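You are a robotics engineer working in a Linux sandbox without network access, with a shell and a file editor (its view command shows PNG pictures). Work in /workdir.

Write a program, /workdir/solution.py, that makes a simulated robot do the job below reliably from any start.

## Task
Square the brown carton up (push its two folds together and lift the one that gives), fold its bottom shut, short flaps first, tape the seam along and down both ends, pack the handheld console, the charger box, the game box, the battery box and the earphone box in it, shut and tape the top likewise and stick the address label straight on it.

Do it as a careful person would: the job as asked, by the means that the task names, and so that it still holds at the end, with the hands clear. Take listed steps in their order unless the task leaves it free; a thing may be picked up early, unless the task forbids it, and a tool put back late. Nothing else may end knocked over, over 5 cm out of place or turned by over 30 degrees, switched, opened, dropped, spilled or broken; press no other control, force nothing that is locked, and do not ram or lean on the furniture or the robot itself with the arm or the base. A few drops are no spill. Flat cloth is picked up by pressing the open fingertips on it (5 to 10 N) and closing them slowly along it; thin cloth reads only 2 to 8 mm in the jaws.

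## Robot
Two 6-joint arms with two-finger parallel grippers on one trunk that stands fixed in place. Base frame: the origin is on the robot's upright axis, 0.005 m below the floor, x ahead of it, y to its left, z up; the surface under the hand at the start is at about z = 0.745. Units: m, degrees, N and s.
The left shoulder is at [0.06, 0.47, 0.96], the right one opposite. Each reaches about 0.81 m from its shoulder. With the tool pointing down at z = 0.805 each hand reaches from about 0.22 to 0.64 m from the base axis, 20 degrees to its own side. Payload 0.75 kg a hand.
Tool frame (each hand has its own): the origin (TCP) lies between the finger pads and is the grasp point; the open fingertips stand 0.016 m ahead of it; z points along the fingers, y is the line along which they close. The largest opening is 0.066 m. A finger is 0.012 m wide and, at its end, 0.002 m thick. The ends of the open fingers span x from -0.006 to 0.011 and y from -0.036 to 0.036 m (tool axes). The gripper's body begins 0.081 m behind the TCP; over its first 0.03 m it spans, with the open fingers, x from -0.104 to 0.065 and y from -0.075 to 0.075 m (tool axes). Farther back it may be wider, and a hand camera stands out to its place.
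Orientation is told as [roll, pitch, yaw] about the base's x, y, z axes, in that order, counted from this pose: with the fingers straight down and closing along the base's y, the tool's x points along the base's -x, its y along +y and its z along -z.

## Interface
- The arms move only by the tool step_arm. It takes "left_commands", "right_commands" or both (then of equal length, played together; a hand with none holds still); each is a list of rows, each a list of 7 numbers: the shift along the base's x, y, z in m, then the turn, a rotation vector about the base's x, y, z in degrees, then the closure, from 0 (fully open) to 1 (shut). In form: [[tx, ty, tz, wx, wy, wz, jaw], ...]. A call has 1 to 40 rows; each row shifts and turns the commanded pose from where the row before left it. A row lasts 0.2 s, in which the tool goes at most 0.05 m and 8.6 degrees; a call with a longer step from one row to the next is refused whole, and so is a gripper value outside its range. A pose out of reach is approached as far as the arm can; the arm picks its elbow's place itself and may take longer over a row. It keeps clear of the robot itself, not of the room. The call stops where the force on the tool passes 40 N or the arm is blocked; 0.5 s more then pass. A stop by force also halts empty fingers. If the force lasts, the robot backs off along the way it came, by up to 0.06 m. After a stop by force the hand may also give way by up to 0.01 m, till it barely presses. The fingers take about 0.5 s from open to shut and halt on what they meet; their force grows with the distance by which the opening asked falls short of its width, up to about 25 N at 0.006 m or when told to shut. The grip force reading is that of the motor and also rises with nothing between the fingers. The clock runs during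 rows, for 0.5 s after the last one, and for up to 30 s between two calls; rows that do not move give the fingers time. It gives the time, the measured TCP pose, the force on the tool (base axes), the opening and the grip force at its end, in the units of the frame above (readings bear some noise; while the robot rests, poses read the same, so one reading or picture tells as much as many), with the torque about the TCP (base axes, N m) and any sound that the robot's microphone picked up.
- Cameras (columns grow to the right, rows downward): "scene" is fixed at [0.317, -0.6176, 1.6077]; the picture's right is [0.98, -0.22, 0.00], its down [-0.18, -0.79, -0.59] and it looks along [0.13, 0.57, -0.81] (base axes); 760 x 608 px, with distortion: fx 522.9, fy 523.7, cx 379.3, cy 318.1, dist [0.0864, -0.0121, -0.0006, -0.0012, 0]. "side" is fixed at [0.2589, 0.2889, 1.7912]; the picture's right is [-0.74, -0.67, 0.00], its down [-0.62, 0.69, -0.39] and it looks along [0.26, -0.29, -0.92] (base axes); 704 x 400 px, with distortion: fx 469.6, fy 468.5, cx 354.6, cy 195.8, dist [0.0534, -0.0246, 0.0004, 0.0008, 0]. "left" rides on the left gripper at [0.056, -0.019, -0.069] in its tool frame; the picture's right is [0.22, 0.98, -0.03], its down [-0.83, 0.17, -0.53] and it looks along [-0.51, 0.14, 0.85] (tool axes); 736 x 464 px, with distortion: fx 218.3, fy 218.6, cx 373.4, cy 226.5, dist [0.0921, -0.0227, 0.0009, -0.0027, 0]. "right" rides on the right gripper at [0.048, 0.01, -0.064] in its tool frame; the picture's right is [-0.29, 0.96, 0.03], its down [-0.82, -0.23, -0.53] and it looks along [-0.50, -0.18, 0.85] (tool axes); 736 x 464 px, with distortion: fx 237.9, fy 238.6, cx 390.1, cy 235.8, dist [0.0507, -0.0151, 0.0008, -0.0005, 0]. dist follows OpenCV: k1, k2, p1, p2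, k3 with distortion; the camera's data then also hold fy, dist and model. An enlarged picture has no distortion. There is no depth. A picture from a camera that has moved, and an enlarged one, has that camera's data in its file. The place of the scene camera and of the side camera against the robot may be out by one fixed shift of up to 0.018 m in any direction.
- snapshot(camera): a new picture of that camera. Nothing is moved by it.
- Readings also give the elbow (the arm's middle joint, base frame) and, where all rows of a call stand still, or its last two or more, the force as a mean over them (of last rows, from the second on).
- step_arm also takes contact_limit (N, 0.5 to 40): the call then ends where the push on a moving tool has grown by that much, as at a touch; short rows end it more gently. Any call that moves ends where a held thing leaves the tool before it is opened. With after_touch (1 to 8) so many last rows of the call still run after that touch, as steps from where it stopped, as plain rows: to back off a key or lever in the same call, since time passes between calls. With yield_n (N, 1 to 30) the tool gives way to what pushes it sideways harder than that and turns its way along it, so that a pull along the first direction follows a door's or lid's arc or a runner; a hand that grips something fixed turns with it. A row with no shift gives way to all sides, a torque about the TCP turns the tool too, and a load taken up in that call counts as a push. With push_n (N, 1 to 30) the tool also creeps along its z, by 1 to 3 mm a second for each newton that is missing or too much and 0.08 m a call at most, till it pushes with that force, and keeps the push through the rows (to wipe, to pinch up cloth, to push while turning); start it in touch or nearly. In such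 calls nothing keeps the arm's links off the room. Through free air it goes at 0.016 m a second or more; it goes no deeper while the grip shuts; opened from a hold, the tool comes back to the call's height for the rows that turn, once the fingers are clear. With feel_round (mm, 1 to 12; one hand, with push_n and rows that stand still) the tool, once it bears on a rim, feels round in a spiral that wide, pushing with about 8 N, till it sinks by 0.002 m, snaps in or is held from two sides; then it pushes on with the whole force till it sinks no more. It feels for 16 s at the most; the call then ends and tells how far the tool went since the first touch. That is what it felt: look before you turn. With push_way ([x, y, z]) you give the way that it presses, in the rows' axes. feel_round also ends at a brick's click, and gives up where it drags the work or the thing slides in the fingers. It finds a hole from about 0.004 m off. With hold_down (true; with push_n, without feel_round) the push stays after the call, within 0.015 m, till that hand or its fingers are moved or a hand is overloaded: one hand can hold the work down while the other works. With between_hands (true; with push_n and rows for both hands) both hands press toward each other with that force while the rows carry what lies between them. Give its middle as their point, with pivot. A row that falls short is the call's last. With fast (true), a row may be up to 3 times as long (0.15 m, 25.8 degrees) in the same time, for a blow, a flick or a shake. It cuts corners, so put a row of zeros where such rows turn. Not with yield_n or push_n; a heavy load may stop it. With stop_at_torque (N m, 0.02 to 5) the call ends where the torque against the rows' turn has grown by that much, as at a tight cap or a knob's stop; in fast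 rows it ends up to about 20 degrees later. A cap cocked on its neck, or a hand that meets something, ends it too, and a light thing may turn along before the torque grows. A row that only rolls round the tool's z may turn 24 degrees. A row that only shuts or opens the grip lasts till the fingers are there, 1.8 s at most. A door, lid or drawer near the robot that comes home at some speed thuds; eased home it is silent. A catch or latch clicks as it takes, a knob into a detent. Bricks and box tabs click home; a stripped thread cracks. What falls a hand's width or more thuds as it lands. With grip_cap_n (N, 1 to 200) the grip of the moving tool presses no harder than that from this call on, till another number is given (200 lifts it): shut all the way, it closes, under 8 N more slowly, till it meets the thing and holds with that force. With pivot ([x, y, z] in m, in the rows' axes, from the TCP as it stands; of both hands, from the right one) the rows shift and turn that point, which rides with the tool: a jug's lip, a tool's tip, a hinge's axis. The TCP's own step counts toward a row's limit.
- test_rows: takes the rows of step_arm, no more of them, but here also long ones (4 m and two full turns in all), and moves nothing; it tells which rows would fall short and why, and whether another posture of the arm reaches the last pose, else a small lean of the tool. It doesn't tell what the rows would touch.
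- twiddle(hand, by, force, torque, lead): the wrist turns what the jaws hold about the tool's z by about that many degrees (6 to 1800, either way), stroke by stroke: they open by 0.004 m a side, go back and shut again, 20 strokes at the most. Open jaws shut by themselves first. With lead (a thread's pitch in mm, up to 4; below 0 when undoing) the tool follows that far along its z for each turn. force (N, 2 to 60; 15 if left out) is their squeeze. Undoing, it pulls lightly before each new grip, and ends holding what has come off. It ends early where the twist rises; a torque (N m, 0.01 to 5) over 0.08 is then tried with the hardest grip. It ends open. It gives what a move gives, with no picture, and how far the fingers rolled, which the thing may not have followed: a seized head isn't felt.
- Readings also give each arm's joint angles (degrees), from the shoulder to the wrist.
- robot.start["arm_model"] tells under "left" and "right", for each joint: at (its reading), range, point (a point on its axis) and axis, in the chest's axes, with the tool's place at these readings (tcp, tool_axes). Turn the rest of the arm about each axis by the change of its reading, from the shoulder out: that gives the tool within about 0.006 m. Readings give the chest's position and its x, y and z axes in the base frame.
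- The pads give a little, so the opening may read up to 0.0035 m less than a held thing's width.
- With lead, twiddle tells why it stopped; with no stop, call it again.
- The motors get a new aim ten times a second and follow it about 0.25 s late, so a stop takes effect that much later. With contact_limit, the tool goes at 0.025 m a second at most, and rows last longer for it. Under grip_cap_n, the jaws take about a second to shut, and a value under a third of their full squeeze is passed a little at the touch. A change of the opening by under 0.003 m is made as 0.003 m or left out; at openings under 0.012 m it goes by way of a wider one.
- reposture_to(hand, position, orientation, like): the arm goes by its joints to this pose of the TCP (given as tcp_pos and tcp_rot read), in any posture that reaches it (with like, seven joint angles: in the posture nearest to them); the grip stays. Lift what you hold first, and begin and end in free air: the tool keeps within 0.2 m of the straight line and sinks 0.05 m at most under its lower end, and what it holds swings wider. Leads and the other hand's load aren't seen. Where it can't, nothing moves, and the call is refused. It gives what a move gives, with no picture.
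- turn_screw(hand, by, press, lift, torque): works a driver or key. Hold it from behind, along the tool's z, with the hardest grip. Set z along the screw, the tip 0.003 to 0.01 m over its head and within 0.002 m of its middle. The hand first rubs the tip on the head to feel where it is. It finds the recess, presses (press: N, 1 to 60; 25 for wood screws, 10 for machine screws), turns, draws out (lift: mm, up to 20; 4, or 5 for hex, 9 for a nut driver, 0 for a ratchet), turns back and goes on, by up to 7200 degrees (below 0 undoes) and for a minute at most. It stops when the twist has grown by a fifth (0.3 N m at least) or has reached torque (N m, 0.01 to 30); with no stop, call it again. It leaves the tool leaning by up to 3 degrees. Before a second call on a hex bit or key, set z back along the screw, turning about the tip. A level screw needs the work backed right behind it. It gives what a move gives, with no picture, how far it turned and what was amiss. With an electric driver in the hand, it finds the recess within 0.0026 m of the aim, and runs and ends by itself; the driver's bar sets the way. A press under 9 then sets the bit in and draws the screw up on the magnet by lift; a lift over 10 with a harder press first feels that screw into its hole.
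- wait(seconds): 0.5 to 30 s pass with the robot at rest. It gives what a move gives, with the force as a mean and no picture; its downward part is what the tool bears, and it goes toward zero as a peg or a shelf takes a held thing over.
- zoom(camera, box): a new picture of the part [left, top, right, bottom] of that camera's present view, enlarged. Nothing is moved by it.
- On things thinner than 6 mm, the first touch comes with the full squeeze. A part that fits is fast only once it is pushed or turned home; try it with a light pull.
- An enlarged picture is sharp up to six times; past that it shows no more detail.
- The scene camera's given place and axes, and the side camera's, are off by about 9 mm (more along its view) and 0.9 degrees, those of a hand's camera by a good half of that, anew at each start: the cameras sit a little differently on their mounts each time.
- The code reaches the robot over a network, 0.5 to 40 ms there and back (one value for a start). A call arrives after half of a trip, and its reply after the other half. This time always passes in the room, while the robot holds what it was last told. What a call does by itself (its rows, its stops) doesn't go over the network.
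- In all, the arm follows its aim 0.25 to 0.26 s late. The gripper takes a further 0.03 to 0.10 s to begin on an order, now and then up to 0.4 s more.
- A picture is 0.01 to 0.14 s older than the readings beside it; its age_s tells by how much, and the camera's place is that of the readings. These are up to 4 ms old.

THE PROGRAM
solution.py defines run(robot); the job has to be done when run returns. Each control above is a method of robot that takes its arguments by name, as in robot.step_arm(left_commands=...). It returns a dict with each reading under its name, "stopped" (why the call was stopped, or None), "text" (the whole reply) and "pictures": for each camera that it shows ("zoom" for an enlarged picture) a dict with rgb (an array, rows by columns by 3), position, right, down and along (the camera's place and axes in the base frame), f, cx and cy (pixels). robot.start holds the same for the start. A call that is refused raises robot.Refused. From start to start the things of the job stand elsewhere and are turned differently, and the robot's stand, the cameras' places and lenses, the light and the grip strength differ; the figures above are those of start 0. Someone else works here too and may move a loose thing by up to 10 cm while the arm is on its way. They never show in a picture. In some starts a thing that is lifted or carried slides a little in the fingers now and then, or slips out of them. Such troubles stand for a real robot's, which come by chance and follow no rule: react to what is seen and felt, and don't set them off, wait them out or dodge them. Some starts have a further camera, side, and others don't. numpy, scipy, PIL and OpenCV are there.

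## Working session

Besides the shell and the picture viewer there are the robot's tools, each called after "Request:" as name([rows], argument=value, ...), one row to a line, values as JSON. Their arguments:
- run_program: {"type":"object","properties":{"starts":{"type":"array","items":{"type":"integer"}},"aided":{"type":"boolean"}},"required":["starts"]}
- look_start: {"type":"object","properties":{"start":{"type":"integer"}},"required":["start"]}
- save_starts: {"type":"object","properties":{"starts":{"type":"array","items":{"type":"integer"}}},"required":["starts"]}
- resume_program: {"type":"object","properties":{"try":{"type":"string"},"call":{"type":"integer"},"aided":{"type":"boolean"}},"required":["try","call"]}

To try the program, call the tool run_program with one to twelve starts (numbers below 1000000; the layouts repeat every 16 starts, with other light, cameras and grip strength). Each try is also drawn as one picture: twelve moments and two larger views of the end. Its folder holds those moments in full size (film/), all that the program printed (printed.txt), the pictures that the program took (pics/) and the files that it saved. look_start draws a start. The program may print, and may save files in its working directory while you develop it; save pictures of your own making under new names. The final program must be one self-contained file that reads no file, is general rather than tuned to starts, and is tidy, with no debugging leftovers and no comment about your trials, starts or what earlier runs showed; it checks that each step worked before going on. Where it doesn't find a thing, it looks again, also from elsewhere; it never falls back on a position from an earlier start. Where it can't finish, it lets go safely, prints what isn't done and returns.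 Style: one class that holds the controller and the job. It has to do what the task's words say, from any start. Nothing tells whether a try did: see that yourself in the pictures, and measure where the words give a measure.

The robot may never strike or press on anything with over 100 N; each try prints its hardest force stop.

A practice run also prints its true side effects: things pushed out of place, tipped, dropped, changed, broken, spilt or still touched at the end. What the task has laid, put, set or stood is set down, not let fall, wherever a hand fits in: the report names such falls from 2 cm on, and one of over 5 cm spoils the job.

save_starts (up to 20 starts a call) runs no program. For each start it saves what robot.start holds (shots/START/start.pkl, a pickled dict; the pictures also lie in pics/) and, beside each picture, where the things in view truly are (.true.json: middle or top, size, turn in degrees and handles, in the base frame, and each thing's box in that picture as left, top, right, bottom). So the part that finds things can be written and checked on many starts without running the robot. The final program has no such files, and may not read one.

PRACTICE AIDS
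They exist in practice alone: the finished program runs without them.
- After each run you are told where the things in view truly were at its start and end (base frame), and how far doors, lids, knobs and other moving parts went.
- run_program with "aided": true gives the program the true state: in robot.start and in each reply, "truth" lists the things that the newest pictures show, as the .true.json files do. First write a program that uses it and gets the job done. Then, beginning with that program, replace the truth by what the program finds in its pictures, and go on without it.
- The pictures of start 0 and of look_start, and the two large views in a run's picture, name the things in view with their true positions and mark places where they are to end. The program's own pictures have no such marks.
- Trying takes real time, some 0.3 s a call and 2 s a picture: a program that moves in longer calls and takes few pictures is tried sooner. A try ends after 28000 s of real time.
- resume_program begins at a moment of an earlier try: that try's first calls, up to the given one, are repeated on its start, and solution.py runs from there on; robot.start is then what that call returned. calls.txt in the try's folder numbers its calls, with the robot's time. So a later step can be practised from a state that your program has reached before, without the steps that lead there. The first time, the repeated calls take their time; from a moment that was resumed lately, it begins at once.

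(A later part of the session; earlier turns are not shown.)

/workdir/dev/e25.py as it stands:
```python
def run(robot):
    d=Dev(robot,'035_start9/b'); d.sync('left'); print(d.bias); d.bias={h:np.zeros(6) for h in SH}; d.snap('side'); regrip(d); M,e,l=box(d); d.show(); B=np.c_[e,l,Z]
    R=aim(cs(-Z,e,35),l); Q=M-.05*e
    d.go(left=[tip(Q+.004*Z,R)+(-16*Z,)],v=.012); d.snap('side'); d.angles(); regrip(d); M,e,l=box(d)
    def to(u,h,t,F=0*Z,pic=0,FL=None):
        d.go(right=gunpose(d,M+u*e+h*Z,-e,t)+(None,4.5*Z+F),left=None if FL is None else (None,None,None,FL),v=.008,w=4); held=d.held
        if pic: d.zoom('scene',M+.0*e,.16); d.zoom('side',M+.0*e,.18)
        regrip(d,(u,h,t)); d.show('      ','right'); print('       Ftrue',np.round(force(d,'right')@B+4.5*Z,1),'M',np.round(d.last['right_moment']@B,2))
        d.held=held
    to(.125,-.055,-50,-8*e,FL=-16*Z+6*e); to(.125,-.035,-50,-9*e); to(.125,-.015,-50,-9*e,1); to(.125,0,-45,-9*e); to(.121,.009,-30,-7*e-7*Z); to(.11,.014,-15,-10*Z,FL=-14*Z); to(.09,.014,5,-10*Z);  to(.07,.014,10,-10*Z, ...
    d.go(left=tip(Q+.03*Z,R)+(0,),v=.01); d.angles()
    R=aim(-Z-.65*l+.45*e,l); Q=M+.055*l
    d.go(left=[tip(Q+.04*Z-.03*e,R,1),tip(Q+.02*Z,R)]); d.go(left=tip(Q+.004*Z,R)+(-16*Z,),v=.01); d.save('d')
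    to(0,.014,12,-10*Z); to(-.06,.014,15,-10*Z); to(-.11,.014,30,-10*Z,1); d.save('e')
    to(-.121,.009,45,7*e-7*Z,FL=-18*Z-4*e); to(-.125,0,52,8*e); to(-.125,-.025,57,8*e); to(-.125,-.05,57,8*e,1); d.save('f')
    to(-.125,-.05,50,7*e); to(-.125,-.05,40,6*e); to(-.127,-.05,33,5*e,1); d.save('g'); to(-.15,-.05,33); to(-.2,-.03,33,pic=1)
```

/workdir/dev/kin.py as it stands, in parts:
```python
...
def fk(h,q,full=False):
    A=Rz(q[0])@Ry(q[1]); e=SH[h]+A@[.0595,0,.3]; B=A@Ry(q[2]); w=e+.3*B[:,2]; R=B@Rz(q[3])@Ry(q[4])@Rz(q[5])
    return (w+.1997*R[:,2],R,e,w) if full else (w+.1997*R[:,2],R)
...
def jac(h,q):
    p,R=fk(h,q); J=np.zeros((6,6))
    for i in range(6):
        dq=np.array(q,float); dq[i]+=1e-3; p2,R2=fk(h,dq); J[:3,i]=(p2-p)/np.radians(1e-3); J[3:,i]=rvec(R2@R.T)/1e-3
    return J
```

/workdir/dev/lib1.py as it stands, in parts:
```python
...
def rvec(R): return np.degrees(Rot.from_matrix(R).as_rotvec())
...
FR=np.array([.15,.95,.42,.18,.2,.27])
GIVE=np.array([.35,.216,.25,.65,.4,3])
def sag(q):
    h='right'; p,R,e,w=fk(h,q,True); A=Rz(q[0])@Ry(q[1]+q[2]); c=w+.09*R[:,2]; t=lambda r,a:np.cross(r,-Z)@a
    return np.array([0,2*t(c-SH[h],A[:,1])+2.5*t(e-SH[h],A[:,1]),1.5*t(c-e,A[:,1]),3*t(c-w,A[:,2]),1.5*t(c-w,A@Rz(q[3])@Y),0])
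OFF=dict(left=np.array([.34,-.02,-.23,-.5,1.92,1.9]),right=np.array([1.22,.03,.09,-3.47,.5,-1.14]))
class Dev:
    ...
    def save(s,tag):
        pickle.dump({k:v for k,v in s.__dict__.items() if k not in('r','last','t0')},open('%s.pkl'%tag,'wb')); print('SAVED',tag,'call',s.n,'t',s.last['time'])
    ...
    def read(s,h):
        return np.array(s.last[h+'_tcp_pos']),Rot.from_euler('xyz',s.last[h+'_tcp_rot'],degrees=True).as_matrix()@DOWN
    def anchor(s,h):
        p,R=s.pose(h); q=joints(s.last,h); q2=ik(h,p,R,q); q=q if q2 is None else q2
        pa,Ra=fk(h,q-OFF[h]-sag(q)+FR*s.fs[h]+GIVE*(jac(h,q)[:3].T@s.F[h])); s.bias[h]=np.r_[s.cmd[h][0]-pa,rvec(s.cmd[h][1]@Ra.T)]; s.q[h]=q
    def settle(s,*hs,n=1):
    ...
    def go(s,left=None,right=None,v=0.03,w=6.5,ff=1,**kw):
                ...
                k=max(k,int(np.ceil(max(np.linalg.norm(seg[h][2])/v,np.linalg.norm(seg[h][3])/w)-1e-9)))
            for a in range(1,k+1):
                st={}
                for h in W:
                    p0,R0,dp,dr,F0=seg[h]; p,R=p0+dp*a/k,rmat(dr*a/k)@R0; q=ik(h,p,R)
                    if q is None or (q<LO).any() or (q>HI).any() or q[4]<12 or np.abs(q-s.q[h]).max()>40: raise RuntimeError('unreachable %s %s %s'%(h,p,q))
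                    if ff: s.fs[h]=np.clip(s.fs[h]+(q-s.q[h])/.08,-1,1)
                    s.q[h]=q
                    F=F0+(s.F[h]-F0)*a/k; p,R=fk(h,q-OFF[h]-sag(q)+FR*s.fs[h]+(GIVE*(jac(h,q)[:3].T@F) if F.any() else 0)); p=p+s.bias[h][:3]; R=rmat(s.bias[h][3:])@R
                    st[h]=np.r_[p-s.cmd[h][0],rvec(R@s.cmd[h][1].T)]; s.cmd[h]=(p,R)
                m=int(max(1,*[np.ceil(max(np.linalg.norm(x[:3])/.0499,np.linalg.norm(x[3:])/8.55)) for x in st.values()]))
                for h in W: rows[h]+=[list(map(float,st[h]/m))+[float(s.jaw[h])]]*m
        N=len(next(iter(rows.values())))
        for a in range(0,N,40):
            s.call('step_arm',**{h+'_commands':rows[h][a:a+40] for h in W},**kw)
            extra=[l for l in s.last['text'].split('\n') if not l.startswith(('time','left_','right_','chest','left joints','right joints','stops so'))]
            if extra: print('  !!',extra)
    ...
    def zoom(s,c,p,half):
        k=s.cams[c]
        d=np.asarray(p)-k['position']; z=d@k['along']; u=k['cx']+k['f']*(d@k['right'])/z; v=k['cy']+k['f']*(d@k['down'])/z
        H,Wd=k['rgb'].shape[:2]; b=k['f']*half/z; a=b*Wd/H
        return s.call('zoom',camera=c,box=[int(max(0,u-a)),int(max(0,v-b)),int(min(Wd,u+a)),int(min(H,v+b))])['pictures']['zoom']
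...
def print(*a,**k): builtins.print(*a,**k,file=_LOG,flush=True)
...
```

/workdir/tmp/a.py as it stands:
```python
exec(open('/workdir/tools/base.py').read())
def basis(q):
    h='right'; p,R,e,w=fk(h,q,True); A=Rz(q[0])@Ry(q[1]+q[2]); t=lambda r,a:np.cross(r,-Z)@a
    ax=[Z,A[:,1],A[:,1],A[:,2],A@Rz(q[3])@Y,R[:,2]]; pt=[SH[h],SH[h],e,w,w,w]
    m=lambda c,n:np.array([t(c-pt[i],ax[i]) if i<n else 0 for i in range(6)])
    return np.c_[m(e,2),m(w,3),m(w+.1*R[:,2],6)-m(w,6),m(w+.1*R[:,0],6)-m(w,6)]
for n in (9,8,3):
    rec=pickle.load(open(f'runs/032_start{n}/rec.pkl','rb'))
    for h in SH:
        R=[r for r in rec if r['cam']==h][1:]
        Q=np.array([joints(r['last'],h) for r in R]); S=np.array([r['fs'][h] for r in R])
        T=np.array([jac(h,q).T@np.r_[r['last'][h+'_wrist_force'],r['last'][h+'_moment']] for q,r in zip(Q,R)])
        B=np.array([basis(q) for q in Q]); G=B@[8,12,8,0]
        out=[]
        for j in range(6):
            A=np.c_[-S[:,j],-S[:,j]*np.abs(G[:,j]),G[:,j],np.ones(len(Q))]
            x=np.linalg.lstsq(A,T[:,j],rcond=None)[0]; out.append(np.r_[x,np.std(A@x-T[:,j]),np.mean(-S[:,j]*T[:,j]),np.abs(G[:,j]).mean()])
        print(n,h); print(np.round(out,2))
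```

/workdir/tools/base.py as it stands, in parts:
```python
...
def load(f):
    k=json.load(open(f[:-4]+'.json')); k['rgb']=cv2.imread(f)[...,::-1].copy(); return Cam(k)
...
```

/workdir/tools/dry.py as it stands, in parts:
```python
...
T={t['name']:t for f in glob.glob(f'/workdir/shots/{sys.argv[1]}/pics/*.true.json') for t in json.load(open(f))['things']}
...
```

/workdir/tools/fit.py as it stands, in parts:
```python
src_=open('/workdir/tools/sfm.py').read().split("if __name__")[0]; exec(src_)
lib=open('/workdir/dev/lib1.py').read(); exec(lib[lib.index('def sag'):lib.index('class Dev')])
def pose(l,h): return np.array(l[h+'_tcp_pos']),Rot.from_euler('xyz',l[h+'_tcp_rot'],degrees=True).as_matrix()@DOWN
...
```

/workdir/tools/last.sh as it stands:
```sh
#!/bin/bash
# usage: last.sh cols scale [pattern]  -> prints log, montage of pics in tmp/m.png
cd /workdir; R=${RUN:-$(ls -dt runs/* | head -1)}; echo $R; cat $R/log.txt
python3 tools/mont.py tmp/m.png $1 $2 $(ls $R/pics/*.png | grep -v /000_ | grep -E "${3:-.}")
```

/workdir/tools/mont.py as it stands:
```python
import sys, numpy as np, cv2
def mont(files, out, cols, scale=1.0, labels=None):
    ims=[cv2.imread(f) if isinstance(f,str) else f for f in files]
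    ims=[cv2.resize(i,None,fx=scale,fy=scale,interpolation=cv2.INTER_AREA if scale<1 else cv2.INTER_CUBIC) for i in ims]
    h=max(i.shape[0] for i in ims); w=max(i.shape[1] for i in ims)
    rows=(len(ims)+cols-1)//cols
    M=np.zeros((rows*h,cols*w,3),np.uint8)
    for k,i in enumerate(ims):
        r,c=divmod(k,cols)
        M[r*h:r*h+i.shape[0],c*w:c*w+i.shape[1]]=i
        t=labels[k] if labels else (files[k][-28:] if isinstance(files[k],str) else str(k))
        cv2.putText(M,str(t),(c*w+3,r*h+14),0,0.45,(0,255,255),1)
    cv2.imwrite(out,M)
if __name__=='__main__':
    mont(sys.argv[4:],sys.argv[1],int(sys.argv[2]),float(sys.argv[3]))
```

```bash
cd /workdir; tools/last.sh 3 .66 '2.._zoom'
```

```text
runs/039_start9
{'left': array([-0.0003,  0.0026, -0.0006,  0.2998,  0.2091,  0.0821]), 'right': array([-0.0002, -0.0001, -0.01  , -0.1836,  0.9198,  0.0088])}
 slip(abc) [-0.7  3.8  4.5] roller [126.   5. -29.] F [ 7. -0. -6.] w 0.0222 box [ 0.3975 -0.001   0.917 ] -38 [77.2, 78.3] []
 l [0.357 0.03  0.936] err [0. 0. 0.] [0. 0. 0.] F [-1  1  5] w 0.066 q [-63  14 104  36  26 -53]
 r [ 0.61  -0.152  1.   ] err [-2.2 10.2 12. ] [ 0.4 -2.3  1.5] F [ 6 -5 -6] w 0.0222 q [ 12  41  58  68  66 -36]
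 backB=90 backW=90 frontB=90 leftB=90 leftT=0 leftW=89 rightB=90 ([0.346, -0.059, 0.867], -38.0, 90)
 slip(abc) [-0.9  4.7  4.3] roller [125.   7. -28.] F [ 5. -0. -7.] w 0.0225 box [0.393 0.002 0.917] -38 [90.3, 90.0] []
(0.125, -0.055, -50) slip(abc) [-0.8  4.3  4.9] roller [125.   8. -35.] F [-4. -9. -4.] w 0.0225 box [0.393  0.0025 0.917 ] -38 [90.3, 90.0] []
       r [ 0.615 -0.155  0.977] err [-0.7  8.8 27.6] [ 0.6 -3.8  0.8] F [-9 -5 -4] w 0.0225 q [ 11  46  57  74  69 -37]
       Ftrue [6.9 2.3 0.7] M [-0.11 -0.74 -0.21]
(0.125, -0.035, -50) slip(abc) [-0.7  3.9  5.3] roller [126.   6. -27.] F [  5.  -1. -10.] w 0.0225 box [0.393  0.0025 0.917 ] -38 [90.3, 90.0] []
       r [ 0.616 -0.154  0.986] err [ 0.4  9.2 17.4] [ 0.4 -3.4  1. ] F [  4  -4 -10] w 0.0225 q [ 11  46  55  73  70 -35]
       Ftrue [ 7.2  0.9 -1.8] M [ 0.09 -0.82 -0.31]
  !! ['heard: rip']
(0.125, -0.015, -50) slip(abc) [-0.7  4.1  5.2] roller [125.   8.  -4.] F [ 4. -1. -8.] w 0.0225 box [0.393  0.0025 0.917 ] -38 [90.3, 90.0] []
       r [ 0.617 -0.154  1.008] err [ 1.2  9.7 18.8] [ 0.3 -3.1  1. ] F [ 3 -3 -8] w 0.0225 q [ 11  45  52  72  71 -31]
       Ftrue [ 6.4  1.  -0.5] M [ 0.08 -0.7  -0.29]
  !! ['heard: rip']
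(0.125, 0, -45) slip(abc) [-0.6  3.5  3.7] roller [105.   5.  17.] F [ 6.  6. -6.] w 0.0222 box [0.393 0.003 0.917] -38 [90.3, 89.9] []
       r [ 0.601 -0.138  1.033] err [-7.5 20.6 15.8] [ 1.  -0.6  1.8] F [ 8  1 -6] w 0.0222 q [ 13  42  53  69  70 -28]
       Ftrue [-4.8 -7.1 -3.4] M [ 0.07 -0.07  0.  ]
(0.121, 0.009, -30) slip(abc) [-0.8  4.3  2.6] roller [100.   4.  15.] F [10. 13. -2.] w 0.022 box [0.393 0.003 0.917] -38 [90.3, 89.9] []
       r [ 0.575 -0.12   1.062] err [-6.6 17.5  2.2] [0.3 0.4 1.9] F [16  4 -2] w 0.022 q [ 19  32  59  57  63 -29]
       Ftrue [ 1.2  1.6 -0.5] M [-0.04  0.1   0.18]
(0.11, 0.014, -15) slip(abc) [-0.8  4.4  1.2] roller [100.   1.  15.] F [ 7. 11.  0.] w 0.0217 box [0.394  0.0025 0.917 ] -38 [90.3, 89.9] []
       r [ 0.547 -0.103  1.086] err [ 4.4  4.2 -2.9] [-0.8  1.   0.4] F [13  5  0] w 0.0217 q [ 26  23  66  42  54 -26]
       Ftrue [1.1 0.6 0.8] M [-0.09  0.18  0.14]
(0.09, 0.014, 5) slip(abc) [-0.8  4.4  1.7] roller [80.  1. 14.] F [ 3.  8. -1.] w 0.0217 box [0.394  0.0025 0.917 ] -38 [90.3, 90.0] []
       r [ 0.483 -0.054  1.106] err [3.  5.1 1.1] [-0.6  1.   1. ] F [ 8  5 -1] w 0.0217 q [ 41  14  74  14  43 -13]
       Ftrue [ 0.3 -1.9 -1.3] M [0.02 0.18 0.02]
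(0.07, 0.014, 10) slip(abc) [-0.8  4.6  1.7] roller [62.  1. 13.] F [ 2. 10. -0.] w 0.0217 box [0.394  0.0025 0.917 ] -38 [90.3, 90.0] []
       r [ 0.456 -0.033  1.108] err [3.9 4.6 1.8] [-0.9  0.8  0.8] F [8 7 0] w 0.0217 q [47 13 75  1 42 -4]
       Ftrue [ 0.4 -0.2 -0.4] M [ 0.06  0.17 -0.03]
SAVED c call 168 t 279.4
 backB=90 backW=90 frontB=90 leftB=90 leftW=89 rightB=90 rightW=89 ([0.347, -0.058, 0.867], -38.0, 90)
SAVED d call 171 t 283.9
  !! ['heard: snap, rip']
(0, 0.014, 12) slip(abc) [-0.8  4.5  0.8] roller [-12.   2.  16.] F [  1. -11.  -8.] w 0.0217 box [0.392 0.001 0.917] -38 [90.3, 90.0] []
       r [0.394 0.013 1.11 ] err [2.8 4.1 3.5] [-0.9  1.   0.9] F [-6 -9 -8] w 0.0217 q [ 58  13  75 -12  44  12]
       Ftrue [-0.2 -0.4  0.8] M [0.2  0.17 0.05]
  !! ['heard: snap']
(-0.06, 0.014, 15) slip(abc) [-0.8  4.5  0.8] roller [-72.   3.  15.] F [  4. -10.  -8.] w 0.0217 box [0.392 0.001 0.917] -38 [90.3, 90.0] []
       r [0.339 0.055 1.11 ] err [1.9 4.1 4.4] [-1.   0.7  0.8] F [ -3 -10  -8] w 0.0217 q [ 68  16  70 -24  49  23]
       Ftrue [0.5 0.7 0.8] M [0.12 0.29 0.08]
(-0.11, 0.014, 30) slip(abc) [-0.8  4.5  1.1] roller [-120.    2.   13.] F [  7. -12.  -8.] w 0.0217 box [0.392 0.001 0.917] -38 [90.3, 90.0] []
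       r [0.262 0.112 1.101] err [-0.2  3.2  4.9] [-1.   0.8  1. ] F [ -1 -14  -8] w 0.0217 q [ 83  28  56 -42  63  30]
       Ftrue [-0.5  1.1  1.5] M [0.08 0.36 0.11]
SAVED e call 176 t 292.1
(-0.121, 0.009, 45) slip(abc) [-0.9  4.7  0.7] roller [-114.    8.   14.] F [ 10. -13.  -8.] w 0.0217 box [0.392 0.001 0.917] -38 [90.3, 90.0] []
       r [0.237 0.138 1.085] err [15.9 -2.  14.7] [-0.9  0.7 -0.6] F [  0 -17  -8] w 0.0217 q [ 89  40  42 -54  74  25]
       Ftrue [-3.1  4.5  3. ] M [0.03 0.39 0.13]
(-0.125, 0, 52) slip(abc) [-0.8  4.5  0.7] roller [-117.   11.   18.] F [ 11. -13.  -8.] w 0.0217 box [0.393 0.001 0.917] -38 [90.3, 90.0] []
       r [0.224 0.151 1.078] err [19.1 -2.2 30.2] [ 0.6  0.3 -0.8] F [  1 -17  -8] w 0.0217 q [ 91  47  35 -59  78  22]
       Ftrue [-7.9  9.3  4.4] M [0.01 0.4  0.2 ]
  !! ['heard: rip']
(-0.125, -0.025, 57) slip(abc) [-0.8  4.2  0.1] roller [-121.   11.    6.] F [ 2. -6.  2.] w 0.0217 box [0.393  0.0015 0.917 ] -38 [90.3, 90.0] []
       r [0.21  0.158 1.056] err [14.  -1.9 43.5] [ 1.3 -0.7  0.2] F [-2 -6  2] w 0.0217 q [ 93  49  37 -65  77  24]
       Ftrue [-16.1  13.5  11.9] M [-0.15  0.02  0.01]
(-0.125, -0.05, 57) slip(abc) [-0.6  3.1 -0.6] roller [-127.    8.  -34.] F [-5.  2. -1.] w 0.022 box [0.393  0.0015 0.917 ] -38 [90.3, 90.0] []
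       r [0.208 0.161 1.019] err [12.5  0.5 31.1] [1.3 0.1 0.2] F [-3  5 -1] w 0.022 q [ 93  50  42 -65  75  30]
       Ftrue [-3.  -0.4  0.2] M [ 0.01  0.35 -0.05]
SAVED f call 182 t 298.6
(-0.125, -0.05, 50) slip(abc) [-0.7  3.7 -1.2] roller [-128.    7.  -47.] F [-14.  15.  -4.] w 0.0217 box [0.393  0.0015 0.917 ] -38 [90.3, 90.0] []
       r [0.221 0.152 1.019] err [13.   1.4 17.1] [ 0.1  0.3 -0.4] F [-2 20 -4] w 0.0217 q [ 91  45  48 -61  72  34]
       Ftrue [-1.9  0.1 -2. ] M [-0.02  0.4  -0.11]
(-0.125, -0.05, 40) slip(abc) [-0.6  3.4 -0.7] roller [-130.    6.  -43.] F [-11.  13.  -2.] w 0.0217 box [0.393  0.0015 0.917 ] -38 [90.3, 90.0] []
       r [0.24  0.137 1.037] err [11.4  1.7 17.5] [ 0.2  0.  -0.2] F [ 0 17 -2] w 0.0217 q [ 88  37  56 -55  65  38]
       Ftrue [-1.4  1.  -0.7] M [ 0.02  0.18 -0.08]
  !! ['heard: snap']
(-0.127, -0.05, 33) slip(abc) [-0.6  3.5 -0.6] roller [-131.    8.  -40.] F [-9. 13. -2.] w 0.0217 box [0.393  0.0015 0.917 ] -38 [90.3, 90.0] []
       r [0.253 0.127 1.047] err [11.2  1.9 18. ] [ 0.4 -0.4  0. ] F [ 1 16 -2] w 0.0217 q [ 85  32  62 -51  60  40]
       Ftrue [-1.   1.4 -0.9] M [-0.02  0.07 -0.13]
SAVED g call 187 t 302.5
(-0.15, -0.05, 33) slip(abc) [-0.7  3.7 -0.4] roller [-165.    5.  -30.] F [  8. -11.  -7.] w 0.0217 box [0.393  0.0015 0.917 ] -38 [90.3, 90.0] []
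       r [0.225 0.141 1.058] err [ 1.2  2.3 28.5] [ 1.1 -0.   1.5] F [  0 -14  -7] w 0.0217 q [ 88  34  56 -50  62  38]
       Ftrue [-1.   1.1  1.5] M [0.12 0.2  0.14]
(-0.2, -0.03, 33) slip(abc) [-0.6  3.1 -1.2] roller [-218.    2.   -9.] F [ 12. -13. -10.] w 0.0217 box [0.393  0.0015 0.917 ] -38 [90.3, 90.0] []
       r [0.184 0.171 1.079] err [ 0.4  1.5 29.7] [1.  0.1 1.3] F [  1 -17 -10] w 0.0217 q [ 92  45  32 -47  74  30]
       Ftrue [-10.   11.8   6.5] M [0.13 0.24 0.11]
```

View /workdir/tmp/m.png

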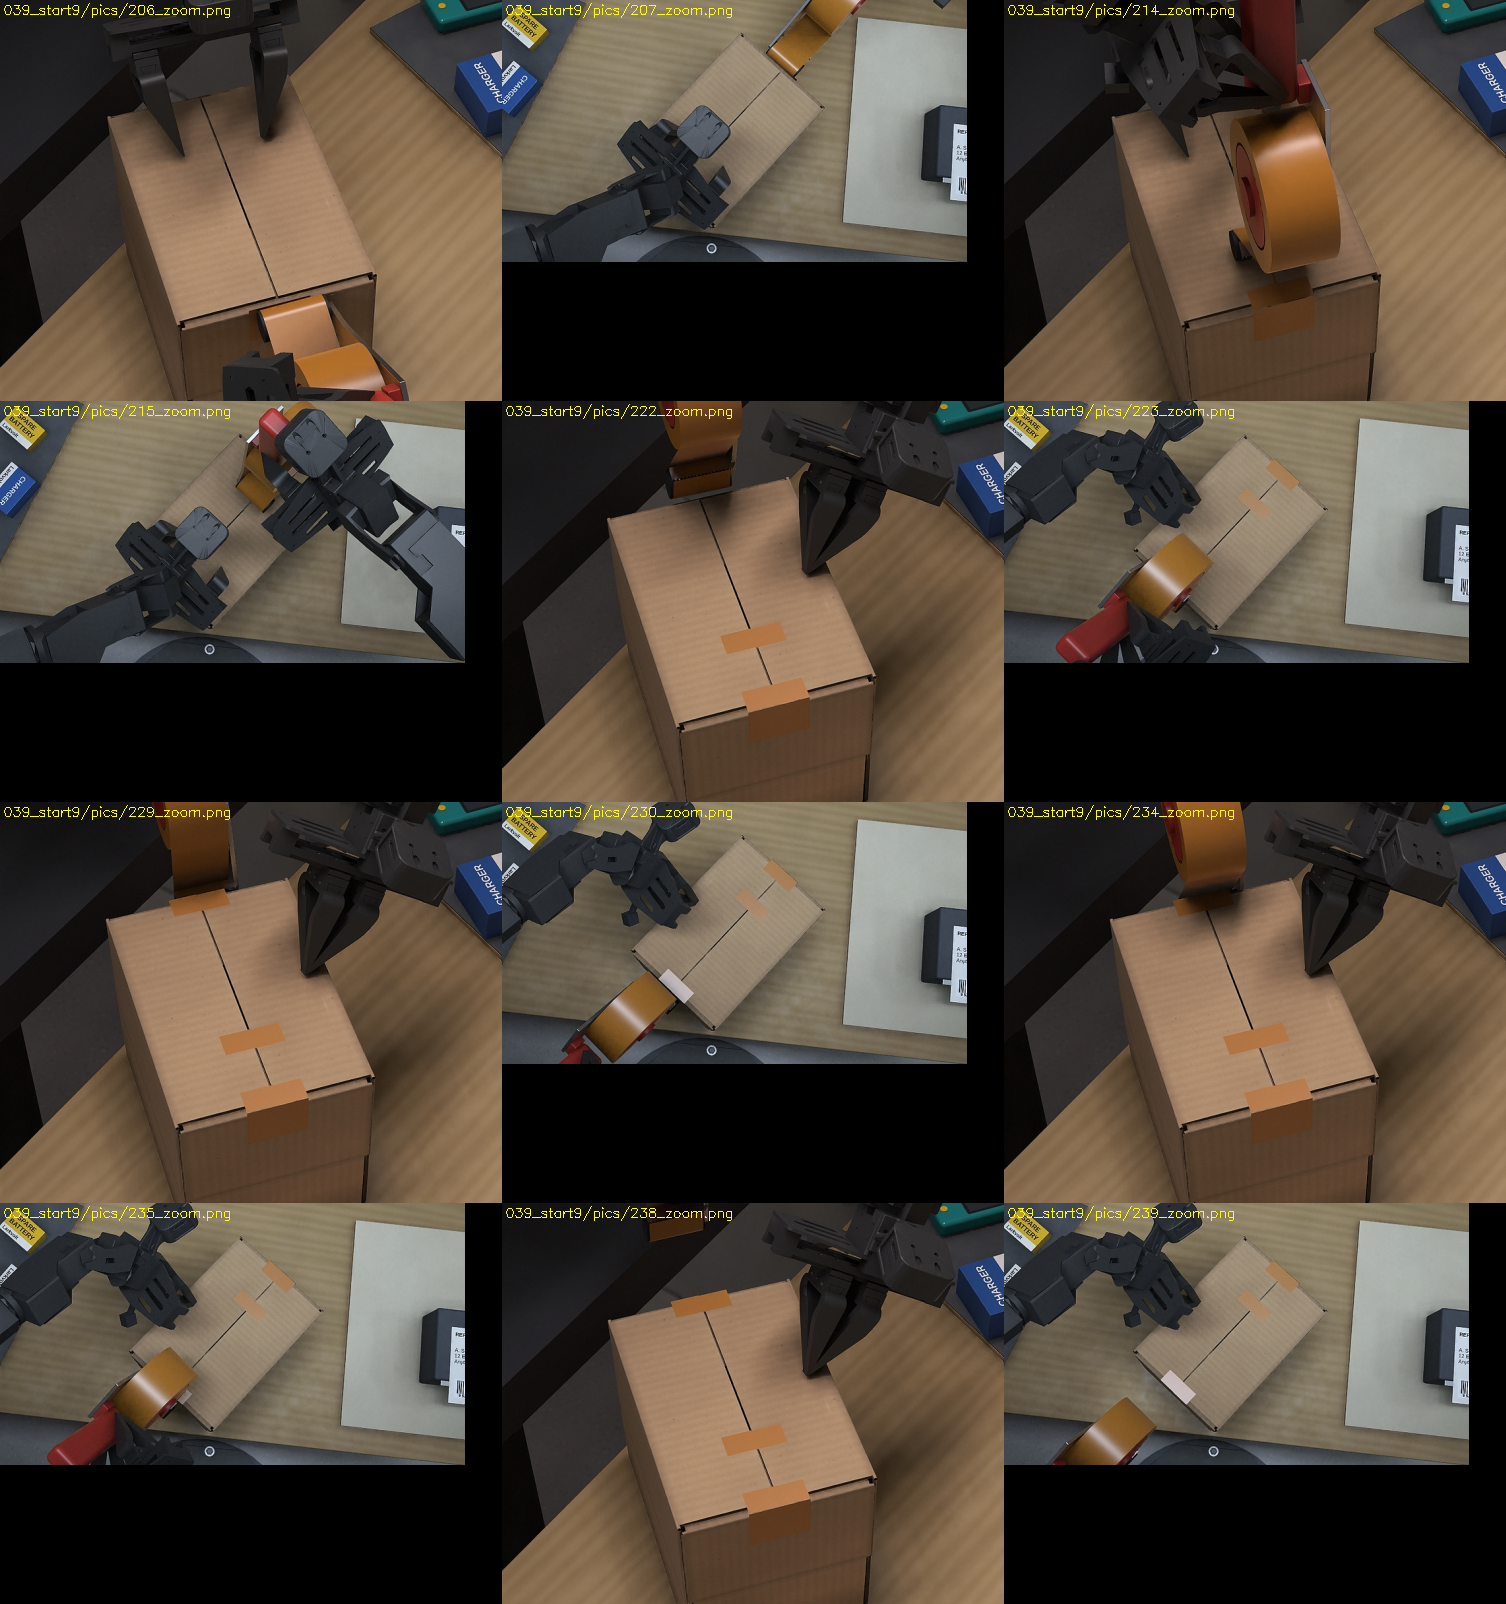

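```bash
cd /workdir; cat > tmp/d.py <<'E'
exec(open('/workdir/tmp/a.py').read().split('for n in')[0])
D=pickle.load(open('tmp/servo.pkl','rb'))
for (n,h),(Q,C,S,B) in D.items():
    G=B@[8,12,8,0]; rows=[]
    for q,c,s,b,g in zip(Q,C,S,B,G):
        J=jac(h,c); J[:3]*=np.radians(1)*1000; Ji=np.linalg.inv(J); R=fk(h,c)[1]
        rows.append(np.c_[Ji[:,:3],Ji[:,3:]@R,np.diag(-s),np.diag(g)[:,1:5],np.eye(6)])
    A=np.concatenate(rows); y=(Q-C).ravel(); r=least_squares(lambda x:A@x-y,np.zeros(A.shape[1]),loss='soft_l1',f_scale=.05); x=np.round(r.x,2)
    print(n,h,x[:6],'fr',x[6:12],'sag',x[12:16],'dq',x[16:],'res',np.round(r.fun.reshape(-1,6).std(0),2))
    if n==3 and h=='right':
        for q,e in zip(Q,r.fun.reshape(-1,6)):
            J=jac(h,q); J[:3]*=np.radians(1)*1000; print(np.round(q).astype(int),np.round(e,1),np.round(J@e,1))
E
python3 tmp/d.py
```

```text
9 left [-2.04  1.05 -0.84 -0.04 -0.24 -7.85] fr [0.17 0.8  0.59 0.2  0.13 0.2 ] sag [ 0.1  -0.03  0.47  0.45] dq [-0.03  0.44  0.45  0.05  0.06  7.89] res [0.23 0.29 0.29 0.31 0.2  0.39]
9 right [-0.23 -0.17 -4.68 -0.43 -0.47  0.27] fr [0.08 0.97 0.42 0.12 0.17 0.2 ] sag [0.21 0.15 0.52 0.36] dq [-0.07 -0.13 -0.05  0.03  0.14 -0.38] res [0.22 0.28 0.36 0.3  0.24 0.41]
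8 left [-0.42  0.9  -0.    0.15 -0.29 -0.71] fr [0.15 0.95 0.3  0.16 0.3  0.21] sag [ 0.16  0.26  0.33 -0.  ] dq [-0.08  0.15 -0.47 -0.01 -0.08  0.72] res [0.14 0.19 0.25 0.3  0.21 0.31]
8 right [-1.76 -1.2  -1.28 -0.32  1.08  4.97] fr [0.13 0.96 0.42 0.06 0.27 0.3 ] sag [0.15 0.02 0.61 0.24] dq [ 0.09  0.34  0.24 -0.06  0.04 -4.86] res [0.23 0.22 0.22 0.23 0.23 0.3 ]
3 left [-1.65 -0.36 -2.2   0.29 -0.5  -0.82] fr [0.15 0.84 0.4  0.17 0.18 0.09] sag [0.15 0.04 0.56 0.43] dq [ 0.02  0.13  0.25 -0.01  0.06  0.81] res [0.2  0.21 0.27 0.27 0.21 0.36]
3 right [-0.55 -0.12 -4.17 -0.52 -0.32  8.34] fr [0.15 0.9  0.32 0.22 0.33 0.16] sag [0.2  0.15 0.44 0.26] dq [-0.04  0.01 -0.27  0.   -0.02 -8.57] res [0.14 0.22 0.25 0.31 0.2  0.38]
[ 27  34  53  26 101   5] [ 0.   0.   0.1 -0.1 -0.   0.1] [-0.1  0.  -0.5 -0.1 -0.  -0. ]
[ -2  37  56  33 104 -20] [-0.   0.9 -1.   0.4  0.2  0.1] [ 2.7  0.6 -2.5  0.4  0.2 -0. ]
[ 18  21  89  22  69 -57] [-0.3 -0.2  0.   0.4  0.1 -0.3] [ 0.6 -1.1  1.7  0.4 -0.1 -0.1]
[ 21   9  93  34  59 -56] [ 0.   0.   0.1 -0.2 -0.2 -0.1] [ 0.4 -0.2 -0.5 -0.2 -0.2  0.1]
[ -1   5 109  34  47 -40] [ 0.1 -0.  -0.1 -0.   0.1  0.3] [ 0.2  1.1  1.   0.1  0.  -0.1]
[-11  -4 107  41  69 -64] [-0.1  0.2 -0.4 -0.2  0.1 -0. ] [ 1.3 -1.3  0.5 -0.2 -0.1  0.1]
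[  2  18 119  69  84 -84] [-0.1  0.1 -0.2  0.   0.  -0.1] [ 1.2 -0.2  0.3  0.  -0.2 -0.1]
[-15  13 121  84  70 -93] [ 0.1  0.1 -0.3  0.1 -0.1 -0.2] [ 1.8 -0.   0.6 -0.1 -0.3 -0. ]
[  14   -7  138   72   36 -129] [ 0.3  0.  -0.1  0.1 -0.3  0.3] [ 0.3  1.   0.1  0.   0.  -0.2]
[  13   26  103   96   52 -130] [ 0.  -0.   0.1  0.2  0.1 -0. ] [-0.6  0.4  0.1  0.2  0.1  0. ]
[ -11  -22  129   26   72 -113] [-0.  -0.  -0.  -0.1  0.2  0. ] [-0.6 -0.2  0.1 -0.1  0.2  0.1]
[ -14   -3  119   21   54 -130] [ 0.  -0.4  0.1  0.1  0.   0.1] [-0.5  0.4  2.2  0.  -0.3 -0.1]
[ 22  -5 122  25  33 -93] [-0.1 -0.4 -0.2 -0.8  0.4  0.7] [ 0.3 -1.5  3.3 -0.2 -0.2 -0.2]
[  8 -14 121 -23  31 -86] [-0.  -0.1  0.2  0.1 -0.  -0.1] [-0.8 -0.3 -0.1 -0.   0.   0. ]
[ 47  11  89 -40  50 -67] [-0.3 -0.  -0.2  0.4  0.  -0.4] [ 1.2 -1.   1.3  0.2  0.1 -0.1]
[ 58   0 104 -23  59 -29] [-0.3 -0.  -0.3  0.1 -0.2 -0.3] [ 2.3 -0.1  1.8  0.3 -0.1 -0.1]
[ 34  -5 113   2  42 -11] [ 0.1 -0.2  0.4 -0.4 -0.1  0.2] [-1.3 -1.1 -0.9 -0.2 -0.1  0. ]
[ 10   5  97   8  64 -30] [-0.1  0.  -0.2 -0.1 -0.   0. ] [ 1.  -1.1  0.8 -0.1 -0.2 -0.1]
[ 17   6  99   6  45 -37] [-0.1  0.2 -0.  -0.1 -0.1  0.3] [ 0.6 -0.5 -1.3  0.1  0.2 -0.3]
[ 34  27  62 -28  78  -3] [-0.1  0.3 -0.2 -0.   0.2 -0.1] [ 0.5 -0.6 -1.7 -0.2  0.2 -0. ]
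[ 50  -3 104 -38  60  11] [ 0.   0.2  0.1 -0.2 -0.1  0.6] [ 0.3  0.2 -1.5  0.1 -0.1 -0.3]
[ 67  -1 116 -34  58  14] [ 0.  -0.4  0.3  0.  -0.  -0.2] [-0.6 -1.2  0.8 -0.  -0.   0.2]
[ 50 -24 127 -58  46  35] [-0.3  0.1  0.2 -0.2 -0.4  0.3] [ 1.2 -0.6 -1.2  0.  -0.  -0.1]
[ 58   1 107 -52  49  64] [ 0.1  0.2 -0.6 -0.   0.2 -0.3] [ 0.7  2.3  2.  -0.  -0.2  0.2]
[ 51 -20 115 -23  51  48] [-0.1  0.  -0.2  0.2  0.1 -0.3] [ 0.5 -0.2  0.5 -0.1  0.   0.1]
[ 32 -15 117 -30  50  12] [-0.1  0.  -0.  -0.1 -0.3  0.4] [ 1.1  0.   0.6  0.3 -0.3 -0.2]
[ 62   1 118 -72  84  45] [-0.1 -0.  -0.1  0.  -0.   0. ] [ 0.5 -0.6  0.3  0.1 -0.  -0.2]
[ 78 -15 140 -82  73  88] [0.2 0.2 0.  0.2 0.6 0. ] [-0.7 -1.1 -0.4 -0.3 -0.1 -0.4]
[ 55  10 122 -82  41  57] [ 0.3 -0.1  0.3 -0.3  0.2  0.5] [-1.9  0.5 -0.1 -0.  -0.2  0.2]
[ 45  18 112 -98  31 102] [-0.1 -0.   0.2 -0.  -0.   0.1] [-0.2 -1.  -0.6 -0.   0.1 -0. ]
[  41   14  114 -111   27  112] [-0.1 -0.   0.   0.  -0.2  0. ] [ 0.1 -0.5 -0.2  0.1  0.2  0. ]
[ 56 -24 138 -63  23 128] [-0.2 -0.  -0.4  1.4  0.2 -1.8] [ 0.7 -0.3  1.1 -0.4  0.1  0.1]
[15 12 97 57 60 41] [ 0.   0.   0.1 -0.1 -0.1 -0. ] [-0.3 -0.  -1.1 -0.1  0.   0. ]
[ -6  24 112  99  63  23] [ 0.2  0.1  0.1  0.3 -0.2 -0.2] [ 0.3  1.2 -0.6  0.  -0.  -0.1]
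[  7   6 119 110  57  23] [ 0.1 -0.1 -0.2 -0.3 -0.1 -0. ] [-0.1  0.6  1.4 -0.2 -0.3  0.2]
[ 36 -22 139  75  28  -7] [ 0.1  0.2  0.   0.2 -0.  -0. ] [-0.2  0.6 -1.2 -0.   0.2  0. ]
[ 25   3 125  74  53 -20] [-0.   0.   0.  -0.  -0.2 -0.6] [ 0.5 -0.3 -0.6 -0.1 -0.6  0.2]
[ -7  -4  97  31 107 -36] [ 0.2  0.1 -0.3 -0.1 -0.1  0.1] [ 1.5  0.4  0.5 -0.1 -0.3  0. ]
[ 79  -2 120 -66  89  -7] [ 0.1 -0.  -0.1  0.   0.5  0.2] [-0.6 -0.6  1.2  0.1 -0.3 -0.4]
[ 58  -5 128 -81  80 -10] [ 0.1 -0.3  0.1  0.1  0.3  0.3] [-1.4 -1.2  1.4  0.3 -0.3 -0.3]
[ 50 -14 127 -79  66 -37] [ 0.1 -0.3  0.2 -0.   0.  -0. ] [-1.1 -0.2  0.8  0.  -0.1  0.1]
[ 64   5 123 -96  54 -41] [ 0.1 -0.3  0.1 -0.1  0.1  0. ] [-0.7 -0.3  1.6  0.1 -0.2  0. ]
[ 20   4 113 -79  25 -45] [-0.1 -0.3  0.2  0.2  0.1 -0.1] [-1.2 -1.2  0.8  0.1  0.  -0.2]
[ 14  15 103  99  51  68] [-0.   0.   0.3  0.3 -0.  -0.4] [-0.1 -0.4 -1.4  0.   0.  -0.1]
```

```bash
cd /workdir; python3 - <<'E'
s=open('dev/lib1.py').read()
s=s.replace("OFF=dict(","""def lead(h,q,fs,F):
    t=jac(h,q)[:3].T@F if F.any() else np.zeros(6); g=sag(q); fr=FR.copy(); fr[1]=.6+.07*abs(g[1]/.21-t[1])
    return q-OFF[h]-g+fr*fs+GIVE*t
OFF=dict(""",1)
s=s.replace("pa,Ra=fk(h,q-OFF[h]-sag(q)+FR*s.fs[h]+GIVE*(jac(h,q)[:3].T@s.F[h])); s.bias[h]=np.r_[s.cmd[h][0]-pa,rvec(s.cmd[h][1]@Ra.T)]; s.q[h]=q","pa,Ra=fk(h,lead(h,q,s.fs[h],s.F[h])); print('anchor',h,np.round((s.cmd[h][0]-pa)*1e3,1),np.round(rvec(s.cmd[h][1]@Ra.T),1)); s.cmd[h]=(pa,Ra); s.bias[h]=np.zeros(6); s.q[h]=q")
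s.count("p,R=fk(h,q-OFF[h]-sag(q)+FR*s.fs[h]+(GIVE*(jac(h,q)[:3].T@F) if F.any() else 0))") or print('miss')
s=s.replace("p,R=fk(h,q-OFF[h]-sag(q)+FR*s.fs[h]+(GIVE*(jac(h,q)[:3].T@F) if F.any() else 0))","p,R=fk(h,lead(h,q,s.fs[h],F))")
open('dev/lib1.py','w').write(s)
s=open('dev/e25.py').read()
s=s.replace("to(.125,-.055,-50,-8*e,FL=-16*Z+6*e);","to(.14,-.055,-45); to(.145,-.075,-50); d.anchor('right'); to(.135,-.055,-50); d.save('a'); to(.125,-.055,-50,-7*e,FL=-16*Z+6*e);").replace('-9*e','-7*e').replace('8*e','7*e').replace('-10*Z','-8*Z').replace('7*e-7*Z','5*e-6*Z')
s=s.replace("if pic: d.zoom('scene',M+.0*e,.16); d.zoom('side',M+.0*e,.18)","if pic: d.zoom('scene',M+.0*e,.16)")
open('dev/e25.py','w').write(s)
E
cat dev/lib1.py dev/e25.py > solution.py;  python3 tools/dry.py 9 035_start9/b
```

```text
dry ok, 42 s
```

Request:
resume_program(try="035_start9", call=153, aided=true)

```text
start 9: the program ran to its end; ended at 309 s after 35 calls; force stops 0; side effects: pk gun is still touched; pk carton back bottom is still touched; picture: runs/040_start9/film.png
truly, at the start (base frame, m): brown carton middle [0.445, 0.083, 0.742], turned -89.0 degrees; handheld console middle [0.365, 0.463, 0.758], turned -125.0 degrees; brown carton inside top [0.4, 0.082, 0.819], turned -89.0 degrees; charger box middle [0.446, 0.345, 0.766], turned 147.0 degrees; game box middle [0.476, 0.452, 0.758], turned -5.0 degrees; battery box middle [0.55, 0.344, 0.759], turned -125.0 degrees; earphone box middle [0.582, 0.459, 0.762], turned -120.0 degrees; address label middle [0.39, -0.376, 0.823], turned -91.0 degrees; brown carton back bottom flap middle [0.359, -0.069, 0.751], turned to 0.0 degrees (shut 90.0, open 0.0); brown carton right bottom flap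 middle [0.363, -0.104, 0.744], turned to -0.0 degrees (shut 90.0, open 0.0); brown carton back wall middle [0.448, -0.067, 0.751], turned to 178.0 degrees (shut 90.0, open 0.0); brown carton front bottom flap middle [0.356, 0.081, 0.742], turned to 0.0 degrees (shut 90.0, open 0.0); brown carton right wall middle [0.448, -0.102, 0.744], turned to 2.0 degrees (shut 90.0, open 0.0); brown carton left bottom flap middle [0.359, 0.116, 0.748], turned to 0.0 degrees (shut 90.0, open 0.0); brown carton left wall middle [0.444, 0.118, 0.748], turned to 2.0 degrees (shut 90.0, open 0.0); brown carton back top flap middle [0.536, -0.065, 0.751], turned to 0.0 degrees (shut 90.0, open 0.0)
truly, at the end (base frame, m): brown carton middle [0.283, 0.099, 0.867], turned -80.0 degrees; handheld console middle [0.365, 0.463, 0.758], turned -125.0 degrees; brown carton inside top [0.358, 0.113, 0.911], turned -80.0 degrees; charger box middle [0.446, 0.345, 0.766], turned 147.0 degrees; game box middle [0.476, 0.452, 0.758], turned -5.0 degrees; battery box middle [0.55, 0.344, 0.759], turned -125.0 degrees; earphone box middle [0.582, 0.459, 0.762], turned -120.0 degrees; address label middle [0.39, -0.376, 0.823], turned -91.0 degrees; brown carton right bottom flap middle [0.374, 0.038, 0.913], turned to 90.1 degrees (shut 90.0, open 0.0); brown carton back bottom flap middle [0.398, 0.114, 0.916], turned to 90.3 degrees (shut 90.0, open 0.0); red tape gun middle [0.251, 0.157, 1.057], turned -1.0 degrees; brown carton back wall middle [0.435, 0.121, 0.866], turned to 92.6 degrees (shut 90.0, open 0.0); brown carton right wall middle [0.379, 0.0, 0.866], turned to 87.4 degrees (shut 90.0, open 0.0); brown carton front bottom flap middle [0.299, 0.102, 0.952], turned to 24.7 degrees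 (shut 90.0, open 0.0); brown carton left bottom flap middle [0.344, 0.183, 0.909], turned to 95.4 degrees (shut 90.0, open 0.0); brown carton back top flap middle [0.441, 0.122, 0.777], turned to -10.5 degrees (shut 90.0, open 0.0)
truly, parts that move: brown carton back bottom flap turns from 90 (shut) to 0 (open) degrees: 0 at the start, 0 to 90.4 on the way, 90.3 at the end; brown carton right bottom flap turns from 90 (shut) to 0 (open) degrees: -0 at the start, -0 to 90.1 on the way, 90.1 at the end; brown carton back wall turns from 90 (shut) to 0 (open) degrees: 178 at the start, 90.1 to 178 on the way, 92.6 at the end; brown carton front bottom flap turns from 90 (shut) to 0 (open) degrees: 0 at the start, 0 to 90.2 on the way, 24.7 at the end; brown carton right wall turns from 90 (shut) to 0 (open) degrees: 2 at the start, 2 to 88.5 on the way, 87.4 at the end; brown carton left bottom flap turns from 90 (shut) to 0 (open) degrees: 0 at the start, 0 to 95.5 on the way, 95.4 at the end; brown carton left wall turns from 90 (shut) to 0 (open) degrees: 2 at the start, 2 to 89.9 on the way, 88.5 at the end; brown carton back top flap turns from 90 (shut) to 0 (open) degrees: 0 at the start, -12.7 to 0 on the way, -10.5 at the end
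```

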